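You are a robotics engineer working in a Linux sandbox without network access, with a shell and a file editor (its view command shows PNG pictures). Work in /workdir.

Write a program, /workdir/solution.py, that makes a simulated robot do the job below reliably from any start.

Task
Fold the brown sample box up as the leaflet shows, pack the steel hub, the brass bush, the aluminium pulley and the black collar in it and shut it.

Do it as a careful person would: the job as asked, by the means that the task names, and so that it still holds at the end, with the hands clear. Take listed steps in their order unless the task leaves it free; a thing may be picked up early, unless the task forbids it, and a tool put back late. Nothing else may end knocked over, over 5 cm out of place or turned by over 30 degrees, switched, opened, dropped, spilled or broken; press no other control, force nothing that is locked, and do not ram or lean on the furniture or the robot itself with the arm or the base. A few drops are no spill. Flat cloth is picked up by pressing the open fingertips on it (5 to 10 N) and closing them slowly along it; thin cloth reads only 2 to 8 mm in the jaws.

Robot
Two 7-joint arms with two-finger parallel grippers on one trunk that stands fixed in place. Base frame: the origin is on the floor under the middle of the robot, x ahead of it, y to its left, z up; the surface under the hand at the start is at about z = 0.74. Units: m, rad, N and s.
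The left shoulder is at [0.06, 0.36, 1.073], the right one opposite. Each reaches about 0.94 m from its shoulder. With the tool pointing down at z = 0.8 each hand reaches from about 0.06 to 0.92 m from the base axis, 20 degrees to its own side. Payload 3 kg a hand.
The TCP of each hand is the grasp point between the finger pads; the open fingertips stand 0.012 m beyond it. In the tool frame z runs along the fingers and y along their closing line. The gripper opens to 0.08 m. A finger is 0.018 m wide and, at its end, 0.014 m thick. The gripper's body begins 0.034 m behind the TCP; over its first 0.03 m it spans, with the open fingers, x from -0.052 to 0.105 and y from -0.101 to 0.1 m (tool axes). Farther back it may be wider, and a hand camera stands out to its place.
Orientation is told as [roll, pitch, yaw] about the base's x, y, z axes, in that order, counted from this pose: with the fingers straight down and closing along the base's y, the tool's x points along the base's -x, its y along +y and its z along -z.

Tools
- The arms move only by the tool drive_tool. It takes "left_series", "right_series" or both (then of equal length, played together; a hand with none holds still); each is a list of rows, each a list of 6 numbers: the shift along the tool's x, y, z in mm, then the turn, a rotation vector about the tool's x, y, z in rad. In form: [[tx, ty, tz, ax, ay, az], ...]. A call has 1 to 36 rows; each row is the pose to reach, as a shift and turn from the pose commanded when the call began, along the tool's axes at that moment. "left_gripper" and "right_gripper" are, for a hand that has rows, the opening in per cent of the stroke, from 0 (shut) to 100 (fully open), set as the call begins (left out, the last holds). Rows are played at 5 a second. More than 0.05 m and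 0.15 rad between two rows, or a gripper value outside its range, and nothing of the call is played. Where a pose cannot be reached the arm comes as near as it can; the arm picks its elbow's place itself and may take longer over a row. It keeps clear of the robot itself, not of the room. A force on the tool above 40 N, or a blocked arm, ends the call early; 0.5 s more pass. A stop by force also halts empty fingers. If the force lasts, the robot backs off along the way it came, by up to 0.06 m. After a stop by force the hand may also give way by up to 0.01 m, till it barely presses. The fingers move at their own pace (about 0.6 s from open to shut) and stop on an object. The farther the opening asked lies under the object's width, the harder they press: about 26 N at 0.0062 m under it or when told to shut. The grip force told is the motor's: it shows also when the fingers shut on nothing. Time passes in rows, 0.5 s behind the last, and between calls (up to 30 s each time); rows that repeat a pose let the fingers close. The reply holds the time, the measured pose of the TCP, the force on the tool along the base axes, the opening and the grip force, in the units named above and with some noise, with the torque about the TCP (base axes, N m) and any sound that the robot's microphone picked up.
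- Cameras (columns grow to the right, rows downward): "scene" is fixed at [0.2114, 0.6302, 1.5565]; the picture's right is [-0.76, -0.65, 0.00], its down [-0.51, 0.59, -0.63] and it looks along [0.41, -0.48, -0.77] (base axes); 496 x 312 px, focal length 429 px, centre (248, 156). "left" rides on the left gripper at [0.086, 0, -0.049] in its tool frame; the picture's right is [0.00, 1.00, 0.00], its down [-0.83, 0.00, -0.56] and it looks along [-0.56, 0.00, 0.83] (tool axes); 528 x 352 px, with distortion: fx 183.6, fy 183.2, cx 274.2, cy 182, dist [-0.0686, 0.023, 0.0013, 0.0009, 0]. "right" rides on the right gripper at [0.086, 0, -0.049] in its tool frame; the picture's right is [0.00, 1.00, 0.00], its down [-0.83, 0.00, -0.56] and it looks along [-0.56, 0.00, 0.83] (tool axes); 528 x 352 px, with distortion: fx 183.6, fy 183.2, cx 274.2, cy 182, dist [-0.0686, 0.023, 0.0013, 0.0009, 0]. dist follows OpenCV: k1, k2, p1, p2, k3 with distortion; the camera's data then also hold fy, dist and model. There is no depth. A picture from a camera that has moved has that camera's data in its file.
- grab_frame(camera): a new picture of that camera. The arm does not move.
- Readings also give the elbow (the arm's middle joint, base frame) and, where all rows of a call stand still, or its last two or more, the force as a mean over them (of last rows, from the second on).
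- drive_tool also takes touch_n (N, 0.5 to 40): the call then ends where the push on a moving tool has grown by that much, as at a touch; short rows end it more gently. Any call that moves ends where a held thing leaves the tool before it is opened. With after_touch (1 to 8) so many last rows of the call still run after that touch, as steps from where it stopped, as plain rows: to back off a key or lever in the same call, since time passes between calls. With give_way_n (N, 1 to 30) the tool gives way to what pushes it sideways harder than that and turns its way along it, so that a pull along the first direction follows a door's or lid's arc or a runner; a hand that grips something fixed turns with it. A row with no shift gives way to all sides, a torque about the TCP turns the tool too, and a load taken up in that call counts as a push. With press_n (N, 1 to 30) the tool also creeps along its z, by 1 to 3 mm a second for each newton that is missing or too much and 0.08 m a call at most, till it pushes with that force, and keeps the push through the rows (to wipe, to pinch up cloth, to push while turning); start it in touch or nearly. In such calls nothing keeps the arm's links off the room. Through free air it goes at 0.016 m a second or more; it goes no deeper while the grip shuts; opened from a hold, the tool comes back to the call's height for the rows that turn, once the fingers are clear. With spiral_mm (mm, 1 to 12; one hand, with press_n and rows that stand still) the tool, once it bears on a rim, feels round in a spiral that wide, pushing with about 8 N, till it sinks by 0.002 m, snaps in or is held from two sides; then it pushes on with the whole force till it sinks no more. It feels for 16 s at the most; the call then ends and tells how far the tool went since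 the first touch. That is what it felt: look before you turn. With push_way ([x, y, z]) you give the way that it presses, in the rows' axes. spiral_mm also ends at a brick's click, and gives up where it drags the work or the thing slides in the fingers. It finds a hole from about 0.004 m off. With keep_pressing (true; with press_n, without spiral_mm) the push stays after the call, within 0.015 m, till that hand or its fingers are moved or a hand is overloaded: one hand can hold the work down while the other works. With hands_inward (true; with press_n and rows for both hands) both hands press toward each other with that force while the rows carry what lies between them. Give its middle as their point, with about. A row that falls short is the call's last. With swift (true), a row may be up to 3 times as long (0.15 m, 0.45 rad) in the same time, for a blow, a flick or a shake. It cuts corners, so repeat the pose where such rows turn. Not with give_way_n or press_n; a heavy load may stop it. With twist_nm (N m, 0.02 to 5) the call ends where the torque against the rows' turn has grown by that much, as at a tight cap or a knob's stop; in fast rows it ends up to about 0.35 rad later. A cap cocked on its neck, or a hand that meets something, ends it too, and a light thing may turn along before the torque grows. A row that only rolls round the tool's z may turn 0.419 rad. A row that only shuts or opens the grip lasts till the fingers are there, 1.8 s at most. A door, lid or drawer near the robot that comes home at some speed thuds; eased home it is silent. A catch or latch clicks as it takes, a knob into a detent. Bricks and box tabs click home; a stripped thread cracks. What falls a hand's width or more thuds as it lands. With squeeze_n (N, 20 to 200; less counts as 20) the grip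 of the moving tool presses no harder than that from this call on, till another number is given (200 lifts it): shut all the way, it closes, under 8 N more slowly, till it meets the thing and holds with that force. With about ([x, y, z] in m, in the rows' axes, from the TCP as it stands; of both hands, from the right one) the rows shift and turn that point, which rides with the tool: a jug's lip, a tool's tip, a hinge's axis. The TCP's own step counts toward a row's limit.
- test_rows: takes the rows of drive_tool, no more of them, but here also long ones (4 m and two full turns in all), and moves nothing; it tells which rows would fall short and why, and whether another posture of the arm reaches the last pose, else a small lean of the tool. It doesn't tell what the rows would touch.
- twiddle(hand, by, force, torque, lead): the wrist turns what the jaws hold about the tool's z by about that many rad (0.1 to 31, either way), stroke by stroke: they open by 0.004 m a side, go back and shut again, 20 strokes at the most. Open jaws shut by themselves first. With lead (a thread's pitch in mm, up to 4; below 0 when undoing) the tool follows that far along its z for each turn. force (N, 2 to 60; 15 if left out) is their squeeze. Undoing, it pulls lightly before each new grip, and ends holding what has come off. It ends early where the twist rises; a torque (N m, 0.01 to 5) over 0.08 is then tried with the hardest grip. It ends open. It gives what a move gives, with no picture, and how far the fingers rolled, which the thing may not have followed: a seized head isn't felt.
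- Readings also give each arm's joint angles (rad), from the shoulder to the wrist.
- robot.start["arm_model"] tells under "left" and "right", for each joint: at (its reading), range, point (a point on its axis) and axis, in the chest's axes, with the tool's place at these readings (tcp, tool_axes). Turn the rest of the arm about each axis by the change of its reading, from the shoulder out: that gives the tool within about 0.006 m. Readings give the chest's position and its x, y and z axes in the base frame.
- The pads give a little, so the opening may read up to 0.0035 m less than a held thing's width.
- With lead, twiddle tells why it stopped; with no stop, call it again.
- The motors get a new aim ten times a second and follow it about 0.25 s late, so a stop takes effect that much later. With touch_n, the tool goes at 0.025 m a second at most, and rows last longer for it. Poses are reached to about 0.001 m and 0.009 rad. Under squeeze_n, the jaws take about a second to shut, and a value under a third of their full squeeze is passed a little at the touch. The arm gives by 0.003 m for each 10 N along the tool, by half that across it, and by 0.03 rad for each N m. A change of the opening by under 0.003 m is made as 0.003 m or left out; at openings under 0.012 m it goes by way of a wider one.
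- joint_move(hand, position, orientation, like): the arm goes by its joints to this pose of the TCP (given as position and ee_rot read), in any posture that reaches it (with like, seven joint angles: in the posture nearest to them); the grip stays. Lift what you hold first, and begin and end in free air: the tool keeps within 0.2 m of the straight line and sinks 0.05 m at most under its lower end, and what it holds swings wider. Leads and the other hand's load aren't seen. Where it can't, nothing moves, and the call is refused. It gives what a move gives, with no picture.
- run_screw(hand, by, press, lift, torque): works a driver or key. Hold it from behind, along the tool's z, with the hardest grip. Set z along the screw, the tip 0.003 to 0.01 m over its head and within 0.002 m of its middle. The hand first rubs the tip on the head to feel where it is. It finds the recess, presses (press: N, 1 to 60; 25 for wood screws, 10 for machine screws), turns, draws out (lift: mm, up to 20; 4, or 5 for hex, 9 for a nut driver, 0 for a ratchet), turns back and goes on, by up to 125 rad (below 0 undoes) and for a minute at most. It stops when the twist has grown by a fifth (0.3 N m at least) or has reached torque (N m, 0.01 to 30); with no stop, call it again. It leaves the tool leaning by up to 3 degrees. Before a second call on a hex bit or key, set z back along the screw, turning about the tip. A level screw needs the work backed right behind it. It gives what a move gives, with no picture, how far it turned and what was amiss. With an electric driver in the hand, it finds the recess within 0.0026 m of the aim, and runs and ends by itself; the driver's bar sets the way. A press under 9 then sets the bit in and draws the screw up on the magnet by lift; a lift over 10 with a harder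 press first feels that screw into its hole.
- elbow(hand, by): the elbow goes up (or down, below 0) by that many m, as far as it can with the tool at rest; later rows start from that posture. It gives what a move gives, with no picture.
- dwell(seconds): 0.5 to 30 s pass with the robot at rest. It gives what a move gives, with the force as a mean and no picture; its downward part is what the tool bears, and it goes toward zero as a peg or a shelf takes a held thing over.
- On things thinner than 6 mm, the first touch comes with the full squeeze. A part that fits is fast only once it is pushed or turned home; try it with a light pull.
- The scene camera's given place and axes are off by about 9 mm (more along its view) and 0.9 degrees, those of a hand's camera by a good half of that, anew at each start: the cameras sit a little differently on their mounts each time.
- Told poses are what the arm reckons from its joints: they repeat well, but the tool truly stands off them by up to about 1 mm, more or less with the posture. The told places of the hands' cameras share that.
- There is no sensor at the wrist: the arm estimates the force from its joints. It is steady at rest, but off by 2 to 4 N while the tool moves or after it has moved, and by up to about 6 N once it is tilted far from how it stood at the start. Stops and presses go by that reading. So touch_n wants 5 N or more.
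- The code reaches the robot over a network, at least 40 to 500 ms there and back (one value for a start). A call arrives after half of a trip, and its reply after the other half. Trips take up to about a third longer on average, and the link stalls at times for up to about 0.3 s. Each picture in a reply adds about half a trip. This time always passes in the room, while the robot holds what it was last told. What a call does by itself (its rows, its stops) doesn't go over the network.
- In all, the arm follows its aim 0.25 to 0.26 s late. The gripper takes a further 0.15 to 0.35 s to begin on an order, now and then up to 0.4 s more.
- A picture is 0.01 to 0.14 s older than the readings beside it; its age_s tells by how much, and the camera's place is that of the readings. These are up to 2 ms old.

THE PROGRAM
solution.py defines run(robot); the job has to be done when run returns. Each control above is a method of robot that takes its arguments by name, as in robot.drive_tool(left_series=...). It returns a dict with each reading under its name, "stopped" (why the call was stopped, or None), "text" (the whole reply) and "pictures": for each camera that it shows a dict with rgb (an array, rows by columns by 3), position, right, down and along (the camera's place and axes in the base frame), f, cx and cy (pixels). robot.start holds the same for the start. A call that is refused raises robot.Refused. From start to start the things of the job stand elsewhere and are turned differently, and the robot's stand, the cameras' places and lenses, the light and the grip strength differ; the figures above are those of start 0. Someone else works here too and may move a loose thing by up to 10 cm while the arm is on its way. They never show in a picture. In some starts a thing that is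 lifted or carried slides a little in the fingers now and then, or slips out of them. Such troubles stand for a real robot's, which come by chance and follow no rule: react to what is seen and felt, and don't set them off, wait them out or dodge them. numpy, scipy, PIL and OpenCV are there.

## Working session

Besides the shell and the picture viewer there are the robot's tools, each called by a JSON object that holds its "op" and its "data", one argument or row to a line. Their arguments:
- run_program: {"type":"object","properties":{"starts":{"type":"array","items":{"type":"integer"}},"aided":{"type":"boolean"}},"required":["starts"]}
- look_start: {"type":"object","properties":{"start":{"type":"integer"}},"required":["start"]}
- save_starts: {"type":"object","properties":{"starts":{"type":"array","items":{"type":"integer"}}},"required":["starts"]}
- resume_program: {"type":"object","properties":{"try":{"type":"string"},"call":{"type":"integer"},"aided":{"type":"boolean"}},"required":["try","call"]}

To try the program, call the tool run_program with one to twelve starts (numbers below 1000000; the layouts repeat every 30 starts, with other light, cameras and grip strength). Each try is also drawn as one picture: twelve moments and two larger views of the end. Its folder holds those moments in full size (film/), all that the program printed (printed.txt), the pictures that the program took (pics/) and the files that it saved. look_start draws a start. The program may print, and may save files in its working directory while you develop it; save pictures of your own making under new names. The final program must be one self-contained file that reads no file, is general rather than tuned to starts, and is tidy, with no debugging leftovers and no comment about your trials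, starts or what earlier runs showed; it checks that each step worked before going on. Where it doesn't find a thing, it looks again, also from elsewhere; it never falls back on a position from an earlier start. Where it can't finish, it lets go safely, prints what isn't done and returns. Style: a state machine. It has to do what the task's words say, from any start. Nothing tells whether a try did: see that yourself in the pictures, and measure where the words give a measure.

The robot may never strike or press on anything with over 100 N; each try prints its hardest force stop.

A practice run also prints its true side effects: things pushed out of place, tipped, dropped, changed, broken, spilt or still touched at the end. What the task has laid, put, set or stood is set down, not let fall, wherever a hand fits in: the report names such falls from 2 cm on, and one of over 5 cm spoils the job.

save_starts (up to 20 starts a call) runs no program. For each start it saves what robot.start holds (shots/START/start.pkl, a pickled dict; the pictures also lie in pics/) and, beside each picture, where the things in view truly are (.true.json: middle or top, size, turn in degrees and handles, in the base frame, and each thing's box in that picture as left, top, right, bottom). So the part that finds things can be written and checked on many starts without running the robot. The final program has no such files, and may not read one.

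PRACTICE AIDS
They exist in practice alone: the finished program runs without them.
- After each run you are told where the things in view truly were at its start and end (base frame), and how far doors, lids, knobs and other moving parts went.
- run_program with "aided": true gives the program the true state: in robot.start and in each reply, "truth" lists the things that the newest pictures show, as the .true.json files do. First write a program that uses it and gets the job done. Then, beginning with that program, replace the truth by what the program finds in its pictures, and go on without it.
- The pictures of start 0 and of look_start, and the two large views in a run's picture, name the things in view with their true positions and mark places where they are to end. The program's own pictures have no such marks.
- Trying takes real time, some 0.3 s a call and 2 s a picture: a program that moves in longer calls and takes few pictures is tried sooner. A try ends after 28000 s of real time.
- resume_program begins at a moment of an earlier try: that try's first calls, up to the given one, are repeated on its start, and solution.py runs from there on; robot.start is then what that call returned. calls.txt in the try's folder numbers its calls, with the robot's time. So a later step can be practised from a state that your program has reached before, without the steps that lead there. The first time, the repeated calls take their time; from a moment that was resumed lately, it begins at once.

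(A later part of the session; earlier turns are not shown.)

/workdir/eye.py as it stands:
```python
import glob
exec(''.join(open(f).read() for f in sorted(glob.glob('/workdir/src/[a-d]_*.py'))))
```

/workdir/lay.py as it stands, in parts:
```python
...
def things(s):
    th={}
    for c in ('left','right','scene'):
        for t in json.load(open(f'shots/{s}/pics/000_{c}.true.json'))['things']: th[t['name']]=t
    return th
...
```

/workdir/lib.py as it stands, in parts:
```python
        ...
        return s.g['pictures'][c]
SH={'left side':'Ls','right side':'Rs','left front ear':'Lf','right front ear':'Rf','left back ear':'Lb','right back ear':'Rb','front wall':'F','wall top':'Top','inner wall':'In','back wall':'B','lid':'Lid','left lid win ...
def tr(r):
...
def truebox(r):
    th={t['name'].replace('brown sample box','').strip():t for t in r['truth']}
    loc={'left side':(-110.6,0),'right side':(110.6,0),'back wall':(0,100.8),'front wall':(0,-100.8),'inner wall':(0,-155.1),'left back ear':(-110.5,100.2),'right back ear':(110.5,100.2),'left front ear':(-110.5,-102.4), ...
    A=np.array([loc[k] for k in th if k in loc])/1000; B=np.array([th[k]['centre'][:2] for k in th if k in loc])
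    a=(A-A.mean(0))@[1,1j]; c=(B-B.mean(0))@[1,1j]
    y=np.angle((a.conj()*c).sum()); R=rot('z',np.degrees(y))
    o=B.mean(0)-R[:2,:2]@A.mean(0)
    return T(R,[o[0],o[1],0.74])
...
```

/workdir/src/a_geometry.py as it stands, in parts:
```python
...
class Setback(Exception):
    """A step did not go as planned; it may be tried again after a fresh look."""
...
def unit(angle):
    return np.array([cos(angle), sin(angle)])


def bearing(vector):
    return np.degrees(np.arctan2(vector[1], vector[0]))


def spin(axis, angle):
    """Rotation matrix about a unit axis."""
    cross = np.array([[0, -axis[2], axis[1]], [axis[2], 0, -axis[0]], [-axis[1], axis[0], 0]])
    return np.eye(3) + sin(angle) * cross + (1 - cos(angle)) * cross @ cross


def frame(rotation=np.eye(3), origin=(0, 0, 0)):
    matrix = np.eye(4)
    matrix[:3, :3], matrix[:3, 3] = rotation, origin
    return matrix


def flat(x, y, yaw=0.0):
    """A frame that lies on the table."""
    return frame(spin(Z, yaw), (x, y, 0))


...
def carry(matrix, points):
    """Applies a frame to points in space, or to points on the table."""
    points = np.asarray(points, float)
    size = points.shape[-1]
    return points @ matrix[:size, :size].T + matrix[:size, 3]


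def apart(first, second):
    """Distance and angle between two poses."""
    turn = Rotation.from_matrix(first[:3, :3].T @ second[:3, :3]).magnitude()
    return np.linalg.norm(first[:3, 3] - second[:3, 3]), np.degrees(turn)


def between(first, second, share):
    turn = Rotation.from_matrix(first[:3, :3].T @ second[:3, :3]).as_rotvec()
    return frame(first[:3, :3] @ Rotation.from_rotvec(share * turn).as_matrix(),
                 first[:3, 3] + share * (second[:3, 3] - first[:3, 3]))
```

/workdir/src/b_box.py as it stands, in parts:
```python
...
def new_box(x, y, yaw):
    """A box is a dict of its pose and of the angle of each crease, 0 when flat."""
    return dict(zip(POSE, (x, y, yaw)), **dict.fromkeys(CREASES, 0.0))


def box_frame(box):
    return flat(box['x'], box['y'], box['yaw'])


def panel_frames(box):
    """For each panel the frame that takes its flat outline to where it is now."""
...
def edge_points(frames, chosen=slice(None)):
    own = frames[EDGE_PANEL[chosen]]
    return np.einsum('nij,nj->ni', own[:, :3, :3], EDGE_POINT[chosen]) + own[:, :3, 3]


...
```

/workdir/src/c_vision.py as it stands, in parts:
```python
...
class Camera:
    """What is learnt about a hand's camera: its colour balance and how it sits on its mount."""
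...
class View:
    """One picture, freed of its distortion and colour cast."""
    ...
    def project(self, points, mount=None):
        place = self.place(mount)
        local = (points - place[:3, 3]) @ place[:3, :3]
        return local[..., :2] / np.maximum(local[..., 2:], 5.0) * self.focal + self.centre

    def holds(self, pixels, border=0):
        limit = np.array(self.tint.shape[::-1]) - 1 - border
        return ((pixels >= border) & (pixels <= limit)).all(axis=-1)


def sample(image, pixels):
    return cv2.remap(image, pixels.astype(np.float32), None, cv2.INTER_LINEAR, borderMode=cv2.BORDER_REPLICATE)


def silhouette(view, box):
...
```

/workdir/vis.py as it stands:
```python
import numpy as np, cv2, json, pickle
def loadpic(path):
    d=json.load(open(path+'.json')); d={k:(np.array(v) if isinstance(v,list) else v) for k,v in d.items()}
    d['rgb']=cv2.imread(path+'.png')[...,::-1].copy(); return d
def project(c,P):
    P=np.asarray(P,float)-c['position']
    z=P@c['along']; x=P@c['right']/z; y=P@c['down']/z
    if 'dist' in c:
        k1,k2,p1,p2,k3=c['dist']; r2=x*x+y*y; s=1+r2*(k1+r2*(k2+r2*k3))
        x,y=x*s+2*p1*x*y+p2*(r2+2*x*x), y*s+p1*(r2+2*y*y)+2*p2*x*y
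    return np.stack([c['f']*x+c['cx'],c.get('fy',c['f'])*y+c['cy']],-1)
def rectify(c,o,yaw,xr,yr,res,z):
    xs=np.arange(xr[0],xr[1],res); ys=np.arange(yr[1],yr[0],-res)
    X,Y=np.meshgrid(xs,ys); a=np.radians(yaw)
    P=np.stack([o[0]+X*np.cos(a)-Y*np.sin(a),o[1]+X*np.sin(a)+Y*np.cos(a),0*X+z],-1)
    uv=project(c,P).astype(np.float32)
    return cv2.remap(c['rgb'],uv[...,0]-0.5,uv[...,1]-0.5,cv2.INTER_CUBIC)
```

```bash
cd /workdir/src && cat > d_bench.py <<'E'
# ---------------------------------------------------------------- seeing the table and the parts

CELL = 4.0
GRID_ORIGIN = np.array([100.0, -760.0])
GRID = GRID_ORIGIN + CELL * np.moveaxis(np.indices((270, 430)), 0, -1)

# name: (radius, height of the outer rim, radius of the bore, height, place in the box)
PARTS = {
    'steel hub': (24, 7, 5.5, 20, (-30, -28)),
    'aluminium pulley': (24, 20, 4, 20, (30, 24)),
    'black collar': (20, 17, 10, 17, (36, -30)),
    'brass bush': (16, 21, 9, 21, (-36, 24)),
}


def disc(radius):
    return cv2.getStructuringElement(cv2.MORPH_ELLIPSE, (2 * radius + 1,) * 2)


def distance_to(mask):
    return CELL * cv2.distanceTransform((~mask).astype(np.uint8), cv2.DIST_L2, 5)


def look_up(grid_map, points):
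    cells = np.round((np.asarray(points) - GRID_ORIGIN) / CELL).astype(int)
    cells = np.clip(cells, 0, np.array(grid_map.shape) - 1)
    return grid_map[cells[..., 0], cells[..., 1]]


def covered(outlines):
    """The grid cells within the convex hull of each of the outlines."""
    mask = np.zeros(GRID.shape[:2], np.uint8)
    for outline in outlines:
        cells = np.round((outline - GRID_ORIGIN) / CELL).astype(np.int32)
        cv2.fillConvexPoly(mask, cv2.convexHull(np.ascontiguousarray(cells[:, ::-1])), 1)
    return mask > 0


def top_view(view, box, height):
    """A view laid on the grid: its tint, its shade, and where it shows something other than the box."""
    pixels = view.project(np.dstack([GRID, np.full(GRID.shape[:2], height)]))
    hidden = sample(cv2.dilate(silhouette(view, box), disc(3)), pixels) > 0
    above_fingers = pixels[..., 1] < view.centre[1] + 0.3 * view.focal[1]
    return sample(view.tint, pixels), sample(view.shade, pixels), view.holds(pixels, 2) & above_fingers & ~hidden


class Bench:
    """Where the table top ends and what stands on it for good."""

    def __init__(self, views, box):
        blue, known = np.zeros((2, *GRID.shape[:2]), bool)
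        for view in views:
            tint, _, shown = top_view(view, box, 0.0)
            blue |= shown & (cv2.GaussianBlur(tint, (0, 0), 1.5) < TABLE_TINT)
            known |= shown
        _, labels = cv2.connectedComponents(cv2.morphologyEx(blue.astype(np.uint8), cv2.MORPH_OPEN, disc(4)))
        sizes = np.bincount(labels[labels > 0], minlength=1)
        if sizes.max() * CELL ** 2 < 400 ** 2:
            raise Setback('the table was not found')
        top = covered([GRID[labels == sizes.argmax()]])
        standing = cv2.morphologyEx((top & known & ~blue).astype(np.uint8), cv2.MORPH_OPEN, disc(14)) > 0
        self.margins = distance_to(~top) - distance_to(top)
        self.rooms = distance_to(standing)

    def margin(self, points):
        """How far points lie within the table's edge."""
        return look_up(self.margins, points)

    def room(self, points):
        """How far points lie from what stands on the table."""
        return look_up(self.rooms, points)


def spot_parts(views, box, bench):
    """Rough places of the small things that lie on the table."""
    strange, weight = np.zeros((2, *GRID.shape[:2]), np.float32)
    for view in views:
        tint, shade, shown = top_view(view, box, 12.0)
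        shown &= (bench.margins > 8) & (bench.rooms > 25)
        plain = (shown & (tint < TABLE_TINT)).astype(np.float32)
        usual_tint, usual_shade = (cv2.GaussianBlur(image * plain, (0, 0), 12) /
                                   (cv2.GaussianBlur(plain, (0, 0), 12) + 1e-6) for image in (tint, shade))
        unusual = np.clip((tint - usual_tint) / 0.12 + np.abs(shade - usual_shade) / 0.9, -0.3, 1)
        share = shown / (100 + np.linalg.norm(GRID - view.told[:2, 3], axis=-1)) ** 4
        strange += share * unusual
        weight += share
    strange = cv2.GaussianBlur(strange / (weight + 1e-20), (0, 0), 2.5)
    places = []
    while len(places) < len(PARTS) and strange.max() > 0.45:
        places.append(GRID[np.unravel_index(strange.argmax(), strange.shape)])
        strange[np.linalg.norm(GRID - places[-1], axis=-1) < 38] = 0
    return places


def ring_step(view, image, centres, radius, height):
    """The change of an image outward across a level circle round each centre."""
    circle = unit(np.arange(0, 360, 20)).T
    levels = []
    for size in (radius - 2, radius + 2):
        points = centres[:, None] + size * circle
        levels.append(sample(image, view.project(np.dstack([points, np.full(points.shape[:2], height)]))))
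    return levels[1] - levels[0]


def fit_part(view, place, span, floor=0.0):
    """The part that lies near a place, known by its dark bore and its rim: (name, centre), or None."""
    found = []
    for name, (radius, rim, bore, height, _) in PARTS.items():
        centre = np.array(place, float)
        for reach, step in ((span, 2.0), (2.0, 0.4)):
            offsets = np.arange(-reach, reach + 0.1, step)
            centres = centre + np.stack(np.meshgrid(offsets, offsets), axis=-1).reshape(-1, 2)
            dark = np.tanh(ring_step(view, view.shade, centres, bore, floor + height)).mean(axis=1)
            edge = np.tanh(np.abs(ring_step(view, view.shade, centres, radius, floor + rim))
                           + 4 * np.abs(ring_step(view, view.tint, centres, radius, floor + rim))).mean(axis=1)
            scores = np.maximum(dark, 0) * edge
            centre = centres[scores.argmax()]
        found.append((scores.max(), name, centre))
    score, name, centre = max(found, key=lambda entry: entry[0])
    return (name, centre) if score > 0.08 else None


E
cat > e_arms.py <<'E'
# ---------------------------------------------------------------- the arms

SHOULDER = {'left': np.array([60.0, 360.0]), 'right': np.array([60.0, -360.0])}
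REACH = (290.0, 775.0)                           # of a wrist from its shoulder, seen from above
BLIND = {'left': -71.0, 'right': 88.0}           # the bearing that a hand's camera cannot be turned through
DOWN = np.diag([-1.0, 1.0, -1.0])
TIP, CAMERA_EDGE, BACK_EDGE = (0, 0, 12), (9, 0, 12), (-9, 0, 12)      # points of the fingertips
HAND_OUTLINE = np.array([(105, 0), (32, 100), (-32, 100), (-52, 0), (-32, -100), (32, -100),
                         (0, 50), (0, -50), (55, 0)])
FAST, BRISK, WARY, SLOW, CREEP = 40.0, 12.0, 5.0, 2.0, 0.5              # mm a row
STROKE = 80.0


def attitude(azimuth, lean_x=0.0, lean_y=0.0):
    """Fingers down, the camera toward the azimuth, and the wrist leaning toward +x and +y."""
    lean = np.hypot(lean_x, lean_y) + 1e-12
    return spin((-lean_y / lean, lean_x / lean, 0), lean) @ spin(Z, azimuth - 180) @ DOWN


def heading(pose):
    """The azimuth and the leans that `attitude` takes."""
    up = -pose[:3, 2]
    lean = np.degrees(np.arccos(np.clip(up[2], -1, 1))) * up[:2] / (np.linalg.norm(up[:2]) + 1e-12)
    return np.array([bearing(attitude(0, *lean) @ attitude(0).T @ X * 0 +
                             attitude(0) @ attitude(0, *lean).T @ pose[:3, 0]), *lean])


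def tool(base, rotation, place, point=TIP):
    """The pose of the TCP that puts a point of the fingers at a place in a frame."""
    return base @ frame(rotation, np.array(place, float) - rotation @ point)


def reach_margin(hand, points):
    distance = np.linalg.norm(points - SHOULDER[hand], axis=-1)
    return np.minimum(distance - REACH[0], REACH[1] - distance)


def turn_margin(hand, azimuth):
    return np.abs((np.asarray(azimuth) - BLIND[hand] + 180) % 360 - 180)


class Arms:
    """Moves the hands through poses given in the table frame."""

    def __init__(self, robot):
        self.robot = robot
        self.reading = robot.start
        self.aim = {hand: self.pose(hand) for hand in HANDS}
        self.clicks = 0

    def pose(self, hand):
        return frame(Rotation.from_euler('xyz', self.reading[f'{hand}_ee_rot']).as_matrix() @ DOWN,
                     1000 * np.array(self.reading[f'{hand}_position']) - TABLE_TOP)

    def force(self, hand):
        return np.array(self.reading[f'{hand}_contact_force'])

    def width(self, hand):
        return 1000 * self.reading[f'{hand}_width']

    def note(self, reading):
        self.reading = reading
        self.clicks += sum(line.count('click') for line in reading['text'].splitlines() if 'heard' in line)

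    def wait(self, seconds):
        self.note(self.robot.dwell(seconds=seconds))

    def rows(self, paths, step, turn):
        """Cuts the hands' paths into equally many steps."""
        count = max(len(path) for path in paths.values())
        paths = {hand: [self.aim[hand], *path] + path[-1:] * (count - len(path)) for hand, path in paths.items()}
        poses = {hand: [] for hand in paths}
        for leg in range(count):
            sizes = np.array([apart(*path[leg:leg + 2]) for path in paths.values()]) / (step, turn)
            steps = max(1, int(np.ceil(sizes.max() - 1e-6)))
            for hand, path in paths.items():
                poses[hand] += [between(*path[leg:leg + 2], (k + 1) / steps) for k in range(steps)]
        return poses

    def play(self, paths, step=FAST, turn=7.0, jaws=None, rest=0, **options):
        """Drives along paths; gives the reason if the robot stopped early."""
        poses = self.rows({hand: path if isinstance(path, list) else [path] for hand, path in paths.items()},
                          step, turn)
        poses = {hand: path + path[-1:] * rest for hand, path in poses.items()}
        options.update({f'{hand}_gripper': 100 * width / STROKE for hand, width in (jaws or {}).items()})
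        for first in range(0, len(next(iter(poses.values()))), 36):
            series = {}
            for hand, path in poses.items():
                shifts = np.linalg.inv(self.aim[hand]) @ np.array(path[first:first + 36])
                series[f'{hand}_series'] = np.hstack(
                    [shifts[:, :3, 3], Rotation.from_matrix(shifts[:, :3, :3]).as_rotvec()]).tolist()
            try:
                self.note(self.robot.drive_tool(**series, **options))
            except self.robot.Refused as refusal:
                raise Setback(f'a move was refused: {refusal}') from None
            for hand, path in poses.items():
                self.aim[hand] = path[first:first + 36][-1]
            stopped = self.reading['stopped'] or next(
                (f'the {hand} hand fell short' for hand in poses if self.strayed(hand)), None)
            if stopped:
                self.aim.update({hand: self.pose(hand) for hand in poses})
                return stopped
        return None

    def strayed(self, hand):
        """Whether a hand stands farther from its aim than its load explains."""
        distance, angle = apart(self.aim[hand], self.pose(hand))
        load = np.linalg.norm(self.force(hand))
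        return distance > 6 + 0.7 * load or angle > 4 + 0.3 * load

    def move(self, paths, *speeds, **options):
        stopped = self.play(paths, *speeds, **options)
        if stopped:
            raise Setback(stopped)

    def fly(self, goals, jaws=None):
        """Goes through free air, turning each hand the way round that its wrist allows."""
        for _ in range(4):
            paths = {}
            for hand, goal in goals.items():
                start, end = heading(self.aim[hand]), heading(goal)
                for angles in (start, end):
                    angles[0] = (angles[0] - BLIND[hand]) % 360 + BLIND[hand]
                legs = 1 + int(abs(end[0] - start[0]) / 40)
                paths[hand] = [frame(attitude(*(start + share * (end - start))),
                                     between(self.aim[hand], goal, share)[:3, 3])
                               for share in np.arange(1, legs + 1) / legs]
            self.play(paths, jaws=jaws, rest=1)
            if self.reading['stopped']:
                raise Setback(self.reading['stopped'])
            goals = {hand: goal for hand, goal in goals.items()
                     if (np.array(apart(goal, self.pose(hand))) > (2.5, 1.2)).any()}
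            if not goals:
                return
            self.aim.update({hand: self.pose(hand) for hand in goals})
        raise Setback(f'the {" and ".join(goals)} hand could not get to its place')

    def grip(self, hand, width, **options):
        self.move({hand: self.aim[hand]}, jaws={hand: width}, rest=5, **options)

    def rise(self, height, hands=HANDS, step=FAST):
        """Takes hands straight up, if they are lower than this."""
        paths = {hand: frame(origin=(0, 0, height - self.aim[hand][2, 3])) @ self.aim[hand]
                 for hand in hands if self.aim[hand][2, 3] < height - 1}
        if paths:
            self.move(paths, step)

    def press(self, hand, pose_at, surface, newtons):
        """Comes down on a surface of about that height and loads it; gives the height aimed at."""
        self.move({hand: pose_at(surface + 4.5)}, WARY)
        height = surface - 1.5
        self.move({hand: pose_at(height)}, CREEP)
        for _ in range(4):
            lacking = newtons - self.force(hand)[2]
            if lacking < 2:
                return height
            height -= min(lacking / 3.2, 5)
            self.move({hand: pose_at(height)}, SLOW if lacking < newtons - 4 else CREEP)
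        if self.force(hand)[2] < newtons / 2:
            raise Setback('the hand found nothing to press on')
        return height

    def strain(self, goals, gives):
        """Reaches goals against a load by adding to them what the arms give; updates `gives`."""
        for _ in range(2):
            self.move({hand: frame(origin=gives[hand]) @ goal for hand, goal in goals.items()}, 1.0)
            for hand in goals:
                give = self.aim[hand][:3, 3] - self.pose(hand)[:3, 3]
                gives[hand] = give * min(1, 8 / (np.linalg.norm(give) + 1e-9))


E
python3 - <<'E'
s=open('e_arms.py').read()
s=s.replace("""    return np.array([bearing(attitude(0, *lean) @ attitude(0).T @ X * 0 +
                             attitude(0) @ attitude(0, *lean).T @ pose[:3, 0]), *lean])""","""    return np.array([bearing(attitude(0) @ attitude(0, *lean).T @ pose[:3, 0]), *lean])""")
open('e_arms.py','w').write(s)
E
cat > f_plan.py <<'E'
# ---------------------------------------------------------------- where to work

class Stage:
    """A way for the box to lie while it is worked on. All points are in the box frame."""

    def __init__(self, yaw, centre, on_table, in_air, wrists, zone):
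        self.yaw = yaw
        self.centre = np.array(centre, float)    # the point that should lie midway between the arms
        self.on_table = np.array(on_table)       # these need table under them
        self.in_air = np.array(in_air)           # these must keep clear of what stands on the table
        self.wrists = wrists                     # these must be within reach
        self.zone = np.array(zone, float)        # no part may lie within these

    def best_place(self, bench):
        """The pose of the box (x, y, yaw) that leaves the widest margins."""
        origins = GRID[::2, ::2].reshape(-1, 2)
        turn = flat(0, 0, self.yaw)

        def placed(points):
            return origins[:, None] + carry(turn, points)

        margins = [bench.margin(placed(self.on_table)), bench.room(placed(self.in_air))]
        margins += [reach_margin(hand, placed(points)) + 15 for hand, points in self.wrists.items()]
        offset = np.abs(placed([self.centre])[:, 0] - (520, 45)) @ (0.03, 0.12)
        return (*origins[(np.minimum(np.hstack(margins).min(axis=1), 35) - offset).argmax()], self.yaw)


TRAY_STAGE = Stage(
    yaw=-25, centre=(0, 0),
    on_table=[(-150, 15), (-150, -45), (55, -195), (-55, -195)],
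    in_air=[(240, 15), (215, 113), (135, 262), (80, 310)],
    wrists={'left': [(150, 113), (-150, 113), (-145, 0)], 'right': [(145, 15), (150, -113), (0, -185)]},
    zone=[(165, 60), (135, -135), (60, -205), (-60, -205), (-135, -135), (-165, 60), (-122, 250), (-66, 307),
          (66, 307), (122, 250)])
LID_STAGE = Stage(
    yaw=-35, centre=(0, 196),
    on_table=[(-70, -70), (70, -70), (-137, 177), (0, 322)],
    in_air=[(222, 207), (150, 307), (100, 400)],
    wrists={'left': [(-130, 207), (0, 455), (0, 60)], 'right': [(130, 207), (0, -139), (40, 160)]},
    zone=[(95, -95), (-95, -95), (-155, 170), (-155, 250), (-60, 335), (60, 335), (155, 250), (155, 170)])

MIDDLE = np.array([0.0, 62.0])                   # of the flat blank

# Where two fingertips can press on the card to drag it: (point, bearing of the line between them,
# creases that must be flat).
DRAG_SPOTS = [
    ((0, 287), 0, ('back', 'lid', 'flap')),
    ((104, 147), 90, ('right side', 'right wing')),
    ((-104, 147), 90, ('left side', 'left wing')),
    ((0, -100), 0, ('left side', 'right side', 'front')),
    ((0, 205), 0, ('back', 'lid')),
]


def footprint(box):
    """Points of the box's rims as seen from above, in the box frame."""
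    return edge_points(panel_frames({**box, 'x': 0, 'y': 0, 'yaw': 0}), slice(None, None, 3))[:, :2]


def route(box, goal, bench):
    """Frames that lead the box to a pose in small steps, giving way to what stands on the table."""
    outline = footprint(box)
    turn = (goal[2] - box['yaw'] + 270) % 360 - 270
    start, end = carry(box_frame(box), MIDDLE), carry(flat(*goal), MIDDLE)
    count = 1 + int(max(abs(turn) / 6, np.linalg.norm(end - start) / 25))
    frames = [box_frame(box)]
    for share in np.arange(1, count) / count:
        pose = flat(*(start + share * (end - start)), box['yaw'] + share * turn) @ flat(*-MIDDLE)
        while bench.room(carry(pose, outline)).min() < 25 and bench.margin(carry(pose, MIDDLE)) > 90:
            pose = flat(-4, 0) @ pose
        frames.append(pose)
    return frames + [flat(*goal)]


def choose_drag(box, frames, bench):
    """The hold that takes the box farthest along a route: (hand, point, azimuth in the box frame, frames)."""
    best, best_count = None, 1
    for hand in HANDS:
        for point, line, creases in DRAG_SPOTS:
            if max(abs(box[name]) for name in creases) > 8:
                continue
            for azimuth in (line + 90, line - 90):
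                count = 0
                for pose in frames:
                    place = pose @ flat(*point, azimuth)
                    if (bench.margin(carry(place, [(0, 47), (0, -47)])).min() < 20
                            or bench.room(carry(place, HAND_OUTLINE)).min() < 10
                            or reach_margin(hand, place[:2, 3]) < 15
                            or turn_margin(hand, bearing(place[:, 0])) < 35
                            or apart(frames[0], pose)[1] > 65):
                        break
                    count += 1
                if count > best_count:
                    best, best_count = (hand, point, azimuth, frames[:count]), count
    if best is None:
        raise Setback('there is no hold on the box to drag it by')
    return best


def parking_place(bench, busy, others, start):
    """A free place for a part; `busy` maps the distance from where the box will be worked on."""
    margins = [bench.margins - 35, bench.rooms - 70, busy - 32, reach_margin('right', GRID) + 10]
    margins += [(np.linalg.norm(GRID - other, axis=-1) - 62) for other in others]
    slack = np.min(margins, axis=0)
    far_side = np.maximum(GRID[..., 1], 0)
    score = np.minimum(slack, 14) - 0.01 * np.linalg.norm(GRID - start, axis=-1) - 0.03 * far_side
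    return GRID[np.unravel_index(score.argmax(), score.shape)]


def grasp_azimuth(place, others, box, bench):
    """The azimuth at which the right hand has most room to take or leave a part."""
    rims = edge_points(panel_frames(box))
    walls = rims[rims[:, 2] > 30, :2]

    def room(azimuth):
        hand = flat(*place, azimuth)
        body, fingers = carry(hand, HAND_OUTLINE), carry(hand, [(0, y) for y in (-47, -32, 32, 47)])
        gaps = [bench.room(body).min(), turn_margin('right', azimuth) - 35]
        gaps += [np.linalg.norm(fingers - other, axis=1).min() - 34 for other in others]
        gaps.append(np.linalg.norm(fingers[:, None] - rims[:, :2], axis=-1).min() + 5)
        if len(walls):
            gaps.append(np.linalg.norm(body[:, None] - walls, axis=-1).min() - 25)
        return min(*gaps, 20) - 0.02 * abs(azimuth - 240)

    return max(range(120, 420, 10), key=room)


E
cd .. && sed -i 's/\[a-d\]/[a-f]/' eye.py && cat > v/plan.py <<'E'
import sys; sys.path.insert(0,'/workdir')
from lay import things,loadpic
from eye import *
import lib
tiles=[]
for s in range(30):
    th=things(s); F=lib.truebox(dict(truth=list(th.values()))); box=new_box(F[0,3]*1000,F[1,3]*1000,bearing(F[:2,0]))
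    V=[View(Camera(),loadpic(f'/workdir/shots/{s}/pics/000_{h}')) for h in HANDS]
    p=loadpic(f'/workdir/shots/{s}/pics/000_scene'); p['fy']=p['f']; p['dist']=np.zeros(5); c=Camera(); c.balance=np.ones(3,np.float32); sv=View(c,p)
    b=Bench(V,box)
    # widen with the scene view for the near edge
    uv=sv.project(np.dstack([GRID,0*GRID[...,0]])); t=cv2.GaussianBlur(sample(sv.tint,uv),(0,0),1.5); ok=sv.holds(uv); ref=np.median(t[ok&(b.margins>20)&(t<0.1)])
    blue=ok&(t<ref+0.05); cnt=blue[:,(GRID[0,:,1]>-250)&(GRID[0,:,1]<500)].sum(1); x0=GRID[np.flatnonzero(cnt>40)[0],0,0]
    y0=GRID[b.margins>0][:,1].min()
    top=(GRID[...,0]>=x0)&(GRID[...,0]<x0+700)&(GRID[...,1]>=y0); b.margins=distance_to(~top)-distance_to(top)
    lf=th['leaflet']; L=flat(lf['centre'][0]*1000,lf['centre'][1]*1000,lf['yaw']); 
    b.rooms=distance_to(covered([carry(L,np.array([(210,96),(210,-96),(-210,-96),(-210,96)]))]))
    A=TRAY_STAGE.best_place(b); B=LID_STAGE.best_place(b); rt=route(box,A,b)
    parts=[np.array(th[n]['centre'][:2])*1000 for n in PARTS]
    busy=distance_to(covered([carry(flat(*A),TRAY_STAGE.zone),carry(flat(*B),LID_STAGE.zone)]+[carry(f,footprint(box)) for f in rt[1:]]))
    im=np.zeros(GRID.shape[:2]+(3,),np.uint8); im[top]=(110,70,40); im[b.rooms==0]=255; im[busy==0]//=2
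    px=lambda p: tuple(int(v) for v in ((np.array(p)-GRID_ORIGIN)/CELL)[::-1])
    for G,Z_,col in ((A,TRAY_STAGE.zone,(0,200,255)),(B,LID_STAGE.zone,(0,255,0))): cv2.polylines(im,[np.array([px(p) for p in carry(flat(*G),Z_)])],True,col)
    sl=[]
    for i,p in enumerate(parts):
        cv2.circle(im,px(p),5,(0,0,255),1)
        if look_up(busy,p)<32:
            parts[i]=q=parking_place(b,busy,parts[:i]+parts[i+1:],p); sl.append(int(min(b.margin(q)-35,b.room(q)-70,look_up(busy,q)-32,reach_margin('right',q)+10,*[np.linalg.norm(q-o)-62 for o in parts[:i]+parts[i+1:]])))
        cv2.circle(im,px(parts[i]),5,(255,255,0),-1)
    def slack(S,G):
        f=flat(*G); return [int(b.margin(carry(f,S.on_table)).min()),int(b.room(carry(f,S.in_air)).min())]+[int(reach_margin(h,carry(f,p)).min()) for h,p in S.wrists.items()]
    n=0; bx=dict(box); hs=''
    try:
        while n<8:
            h,pt,az,fr=choose_drag(bx,route(bx,A,b),b); bx.update(x=fr[-1][0,3],y=fr[-1][1,3],yaw=bearing(fr[-1][:,0])); n+=1; hs+=f'{h[0]}{pt}'
            if apart(fr[-1],flat(*A))[0]<1: break
        bx.update({'left side':90,'right side':90,'front':90}); h,pt,az,fr=choose_drag(bx,route(bx,B,b),b); hs+=f' | {h[0]}{pt} {apart(fr[-1],flat(*B))[0]:.0f}'
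    except Setback as e: hs+=' FAIL'
    print(s,x0,y0,np.array(A[:2],int),slack(TRAY_STAGE,A),np.array(B[:2],int),slack(LID_STAGE,B),sl,hs.replace(' ',''))
    im=im[::-1,::-1][10:250,50:380].copy(); cv2.putText(im,str(s),(2,14),0,0.5,(255,255,255),1); tiles.append(cv2.resize(im,None,fx=.8,fy=.8,interpolation=cv2.INTER_AREA))
cv2.imwrite('/workdir/v/plan.png',np.vstack([np.hstack(tiles[i*6:i*6+6]) for i in range(5)]))
E
python3 v/plan.py
```

```text
<string>:380: RuntimeWarning: overflow encountered in multiply
Traceback (most recent call last):
  File "/workdir/v/plan.py", line 16, in <module>
    lf=th['leaflet']; L=flat(lf['centre'][0]*1000,lf['centre'][1]*1000,lf['yaw']);
       ~~^^^^^^^^^^^
KeyError: 'leaflet'
```

View /workdir/v/plan.png

```text
The path /workdir/v/plan.png does not exist. Please provide a valid path.
```

```bash
cd /workdir && python3 - <<'E'
s=open('src/d_bench.py').read()
s=s.replace("return CELL * cv2.distanceTransform((~mask).astype(np.uint8), cv2.DIST_L2, 5)","return CELL * np.minimum(cv2.distanceTransform((~mask).astype(np.uint8), cv2.DIST_L2, 5), 500)")
old=s[s.index("        blue, known = np.zeros"):s.index("        _, labels")]
s=s.replace(old,"""        blue = np.zeros(GRID.shape[:2], bool)
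        for view in views:
            tint, _, shown = top_view(view, box, 0.0)
            blue |= shown & (cv2.GaussianBlur(tint, (0, 0), 1.5) < TABLE_TINT)
""")
old=s[s.index("        standing = cv2.morph"):s.index("        self.margins =")]
s=s.replace(old,"""        rear = (GRID[..., 0] > GRID[top][:, 0].min() + 250) & top.any(axis=0)
        card = distance_to(covered([edge_points(panel_frames(box))[:, :2]])) < 12
        standing = cv2.morphologyEx((rear & ~blue & ~card).astype(np.uint8), cv2.MORPH_OPEN, disc(14)) > 0
""")
open('src/d_bench.py','w').write(s)
s=open('v/plan.py').read()
old=s[s.index("    lf=th['leaflet']"):s.index("    A=TRAY")]
s=s.replace(old,"""    ns=blue|(Bench(V,box).rooms>0)&(b.margins>0); card=distance_to(covered([edge_points(panel_frames(box))[:, :2]])) < 12
    b.rooms=distance_to(cv2.morphologyEx((~ns&~card&(GRID[...,0]>x0+330)&(GRID[...,1]>y0+120)).astype(np.uint8),cv2.MORPH_OPEN,disc(14))>0)
""")
open('v/plan.py','w').write(s)
E
python3 v/plan.py
```

```text
0 416.0 -396.0 [596  56] [28, 47, 8, 7] [ 540 -176] [32, 30, 16, 16] [15, 14, 15, 14] l(0,287)|l(0,287)0
1 356.0 -400.0 [548  48] [40, 36, 49, 52] [ 484 -112] [36, 44, 82, 40] [14, 15, 14, 14] l(0,287)|l(0,287)0
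2 264.0 -460.0 [444  48] [28, 29, 39, 98] [380 -72] [24, 20, 91, 6] [14, 14] l(0,287)|l(0,287)0
3 300.0 -408.0 [492  40] [40, 36, 86, 105] [ 428 -112] [36, 35, 138, 27] [14, 15] l(0,287)|l(0,287)0
4 268.0 -448.0 [484  48] [64, 36, 76, 107] [412 -96] [52, 36, 131, 20] [15, 15, 15, 14] l(0,287)|l(0,287)0
5 352.0 -424.0 [524   0] [20, 12, 52, 97] [ 476 -296] [32, 37, 19, 49] [15, 15, 15, 15] l(0,287)|l(0,205)0
6 428.0 -404.0 [588  48] [8, 0, 12, 17] [ 524 -112] [4, 0, 43, 5] [14, 15, 15] l(0,-100)l(0,-100)l(0,-100)|l(0,205)0
7 308.0 -408.0 [516  48] [56, 44, 79, 80] [ 436 -112] [36, 52, 130, 35] [15, 14, 15] l(0,287)|l(0,287)0
8 324.0 -352.0 [508 -88] [32, 31, 22, 94] [ 452 -152] [36, 39, 107, 36] [14, 14, 14, 14] l(104,147)|l(0,287)0
9 300.0 -360.0 [516  48] [64, 0, 79, 80] [ 404 -112] [12, 0, 132, 6] [14, 14, 15] l(-104,147)FAIL
10 476.0 -420.0 [628  56] [-4, 49, -22, -21] [ 572 -176] [4, 31, -15, -13] [15, 14, 14] l(-104,147)l(104,147)l(0,287)|l(0,287)0
11 372.0 -400.0 [540  16] [16, 19, 44, 75] [ 500 -272] [36, 33, 23, 71] [14, 14, 15, 14] l(104,147)|l(0,205)0
12 348.0 -348.0 [540  48] [40, 160, 57, 59] [ 476 -112] [36, 154, 90, 47] [15, 14, 14] l(0,287)|l(0,287)0
13 312.0 -404.0 [500  40] [36, 34, 90, 98] [ 436 -144] [32, 31, 124, 23] [15, 14, 15] l(0,287)|l(0,287)0
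14 424.0 -356.0 [580  48] [4, 8, 20, 25] [ 524 -104] [8, 8, 44, 1] [15, 15, 14, 14] l(0,287)|l(0,287)0
15 372.0 -412.0 [532  48] [8, 0, 64, 66] [ 500 -208] [36, 34, 47, 65] [14, 15, 15, 15] l(-104,147)|l(0,205)0
16 408.0 -352.0 [580   0] [20, 16, 1, 46] [ 532 -160] [32, 64, 27, 17] [14, 15, 14] l(104,147)|l(0,205)0
17 408.0 -352.0 [588  48] [28, 52, 12, 17] [ 532 -160] [32, 60, 27, 17] [15, 14, 14, 14] l(104,147)|l(0,287)0
18 316.0 -500.0 [508  48] [40, 40, 86, 87] [ 444 -112] [36, 47, 122, 42] [15] l(0,287)|l(0,287)0
19 356.0 -448.0 [540  48] [32, 31, 57, 59] [ 476 -112] [28, 32, 90, 47] [15, 15, 14] l(0,287)|l(0,287)0
20 424.0 -428.0 [580  48] [4, 0, 20, 25] [ 540 -160] [24, 43, 19, 10] [14, 15, 14, 14] l(-104,147)|l(0,205)0
21 264.0 -352.0 [436  48] [20, 14, 32, 92] [ 452 -224] [36, 35, 88, 23] [14, 14, 15, 14] l(0,287)|l(0,205)0
22 348.0 -404.0 [532  24] [32, 32, 55, 78] [ 468 -144] [28, 24, 93, 53] [14, 15, 14, 14] l(0,287)|l(0,287)0
23 308.0 -336.0 [500   0] [40, 39, 73, 118] [ 436 -112] [36, 45, 130, 35] [15, 15, 15, 14] l(0,-100)l(104,147)l(0,287)|l(0,287)0
24 324.0 -460.0 [516  48] [40, 36, 79, 80] [ 444 -112] [28, 36, 122, 42] [15, 14] l(-104,147)l(104,147)l(0,287)|l(0,287)0
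25 364.0 -404.0 [524  48] [8, 0, 72, 73] [ 492 -272] [36, 39, 28, 63] [15, 15, 14, 14] l(0,287)|l(0,205)0
26 268.0 -412.0 [476  48] [56, 37, 68, 114] [404 -88] [44, 32, 120, 17] [14, 14, 14, 14] l(104,147)l(0,287)|l(0,287)0
27 284.0 -360.0 [476  40] [40, 34, 72, 118] [404 -96] [28, 32, 124, 13] [14, 14, 14, 15] l(0,287)|l(0,287)0
28 336.0 -456.0 [524  48] [36, 106, 72, 73] [ 468 -112] [40, 87, 98, 54] [14, 15, 15] l(0,287)|l(0,287)0
29 476.0 -456.0 [628  56] [-4, 36, -22, -21] [ 572 -176] [4, 30, -15, -13] [14, 15, 14, 14] l(0,287)|l(0,287)0
```

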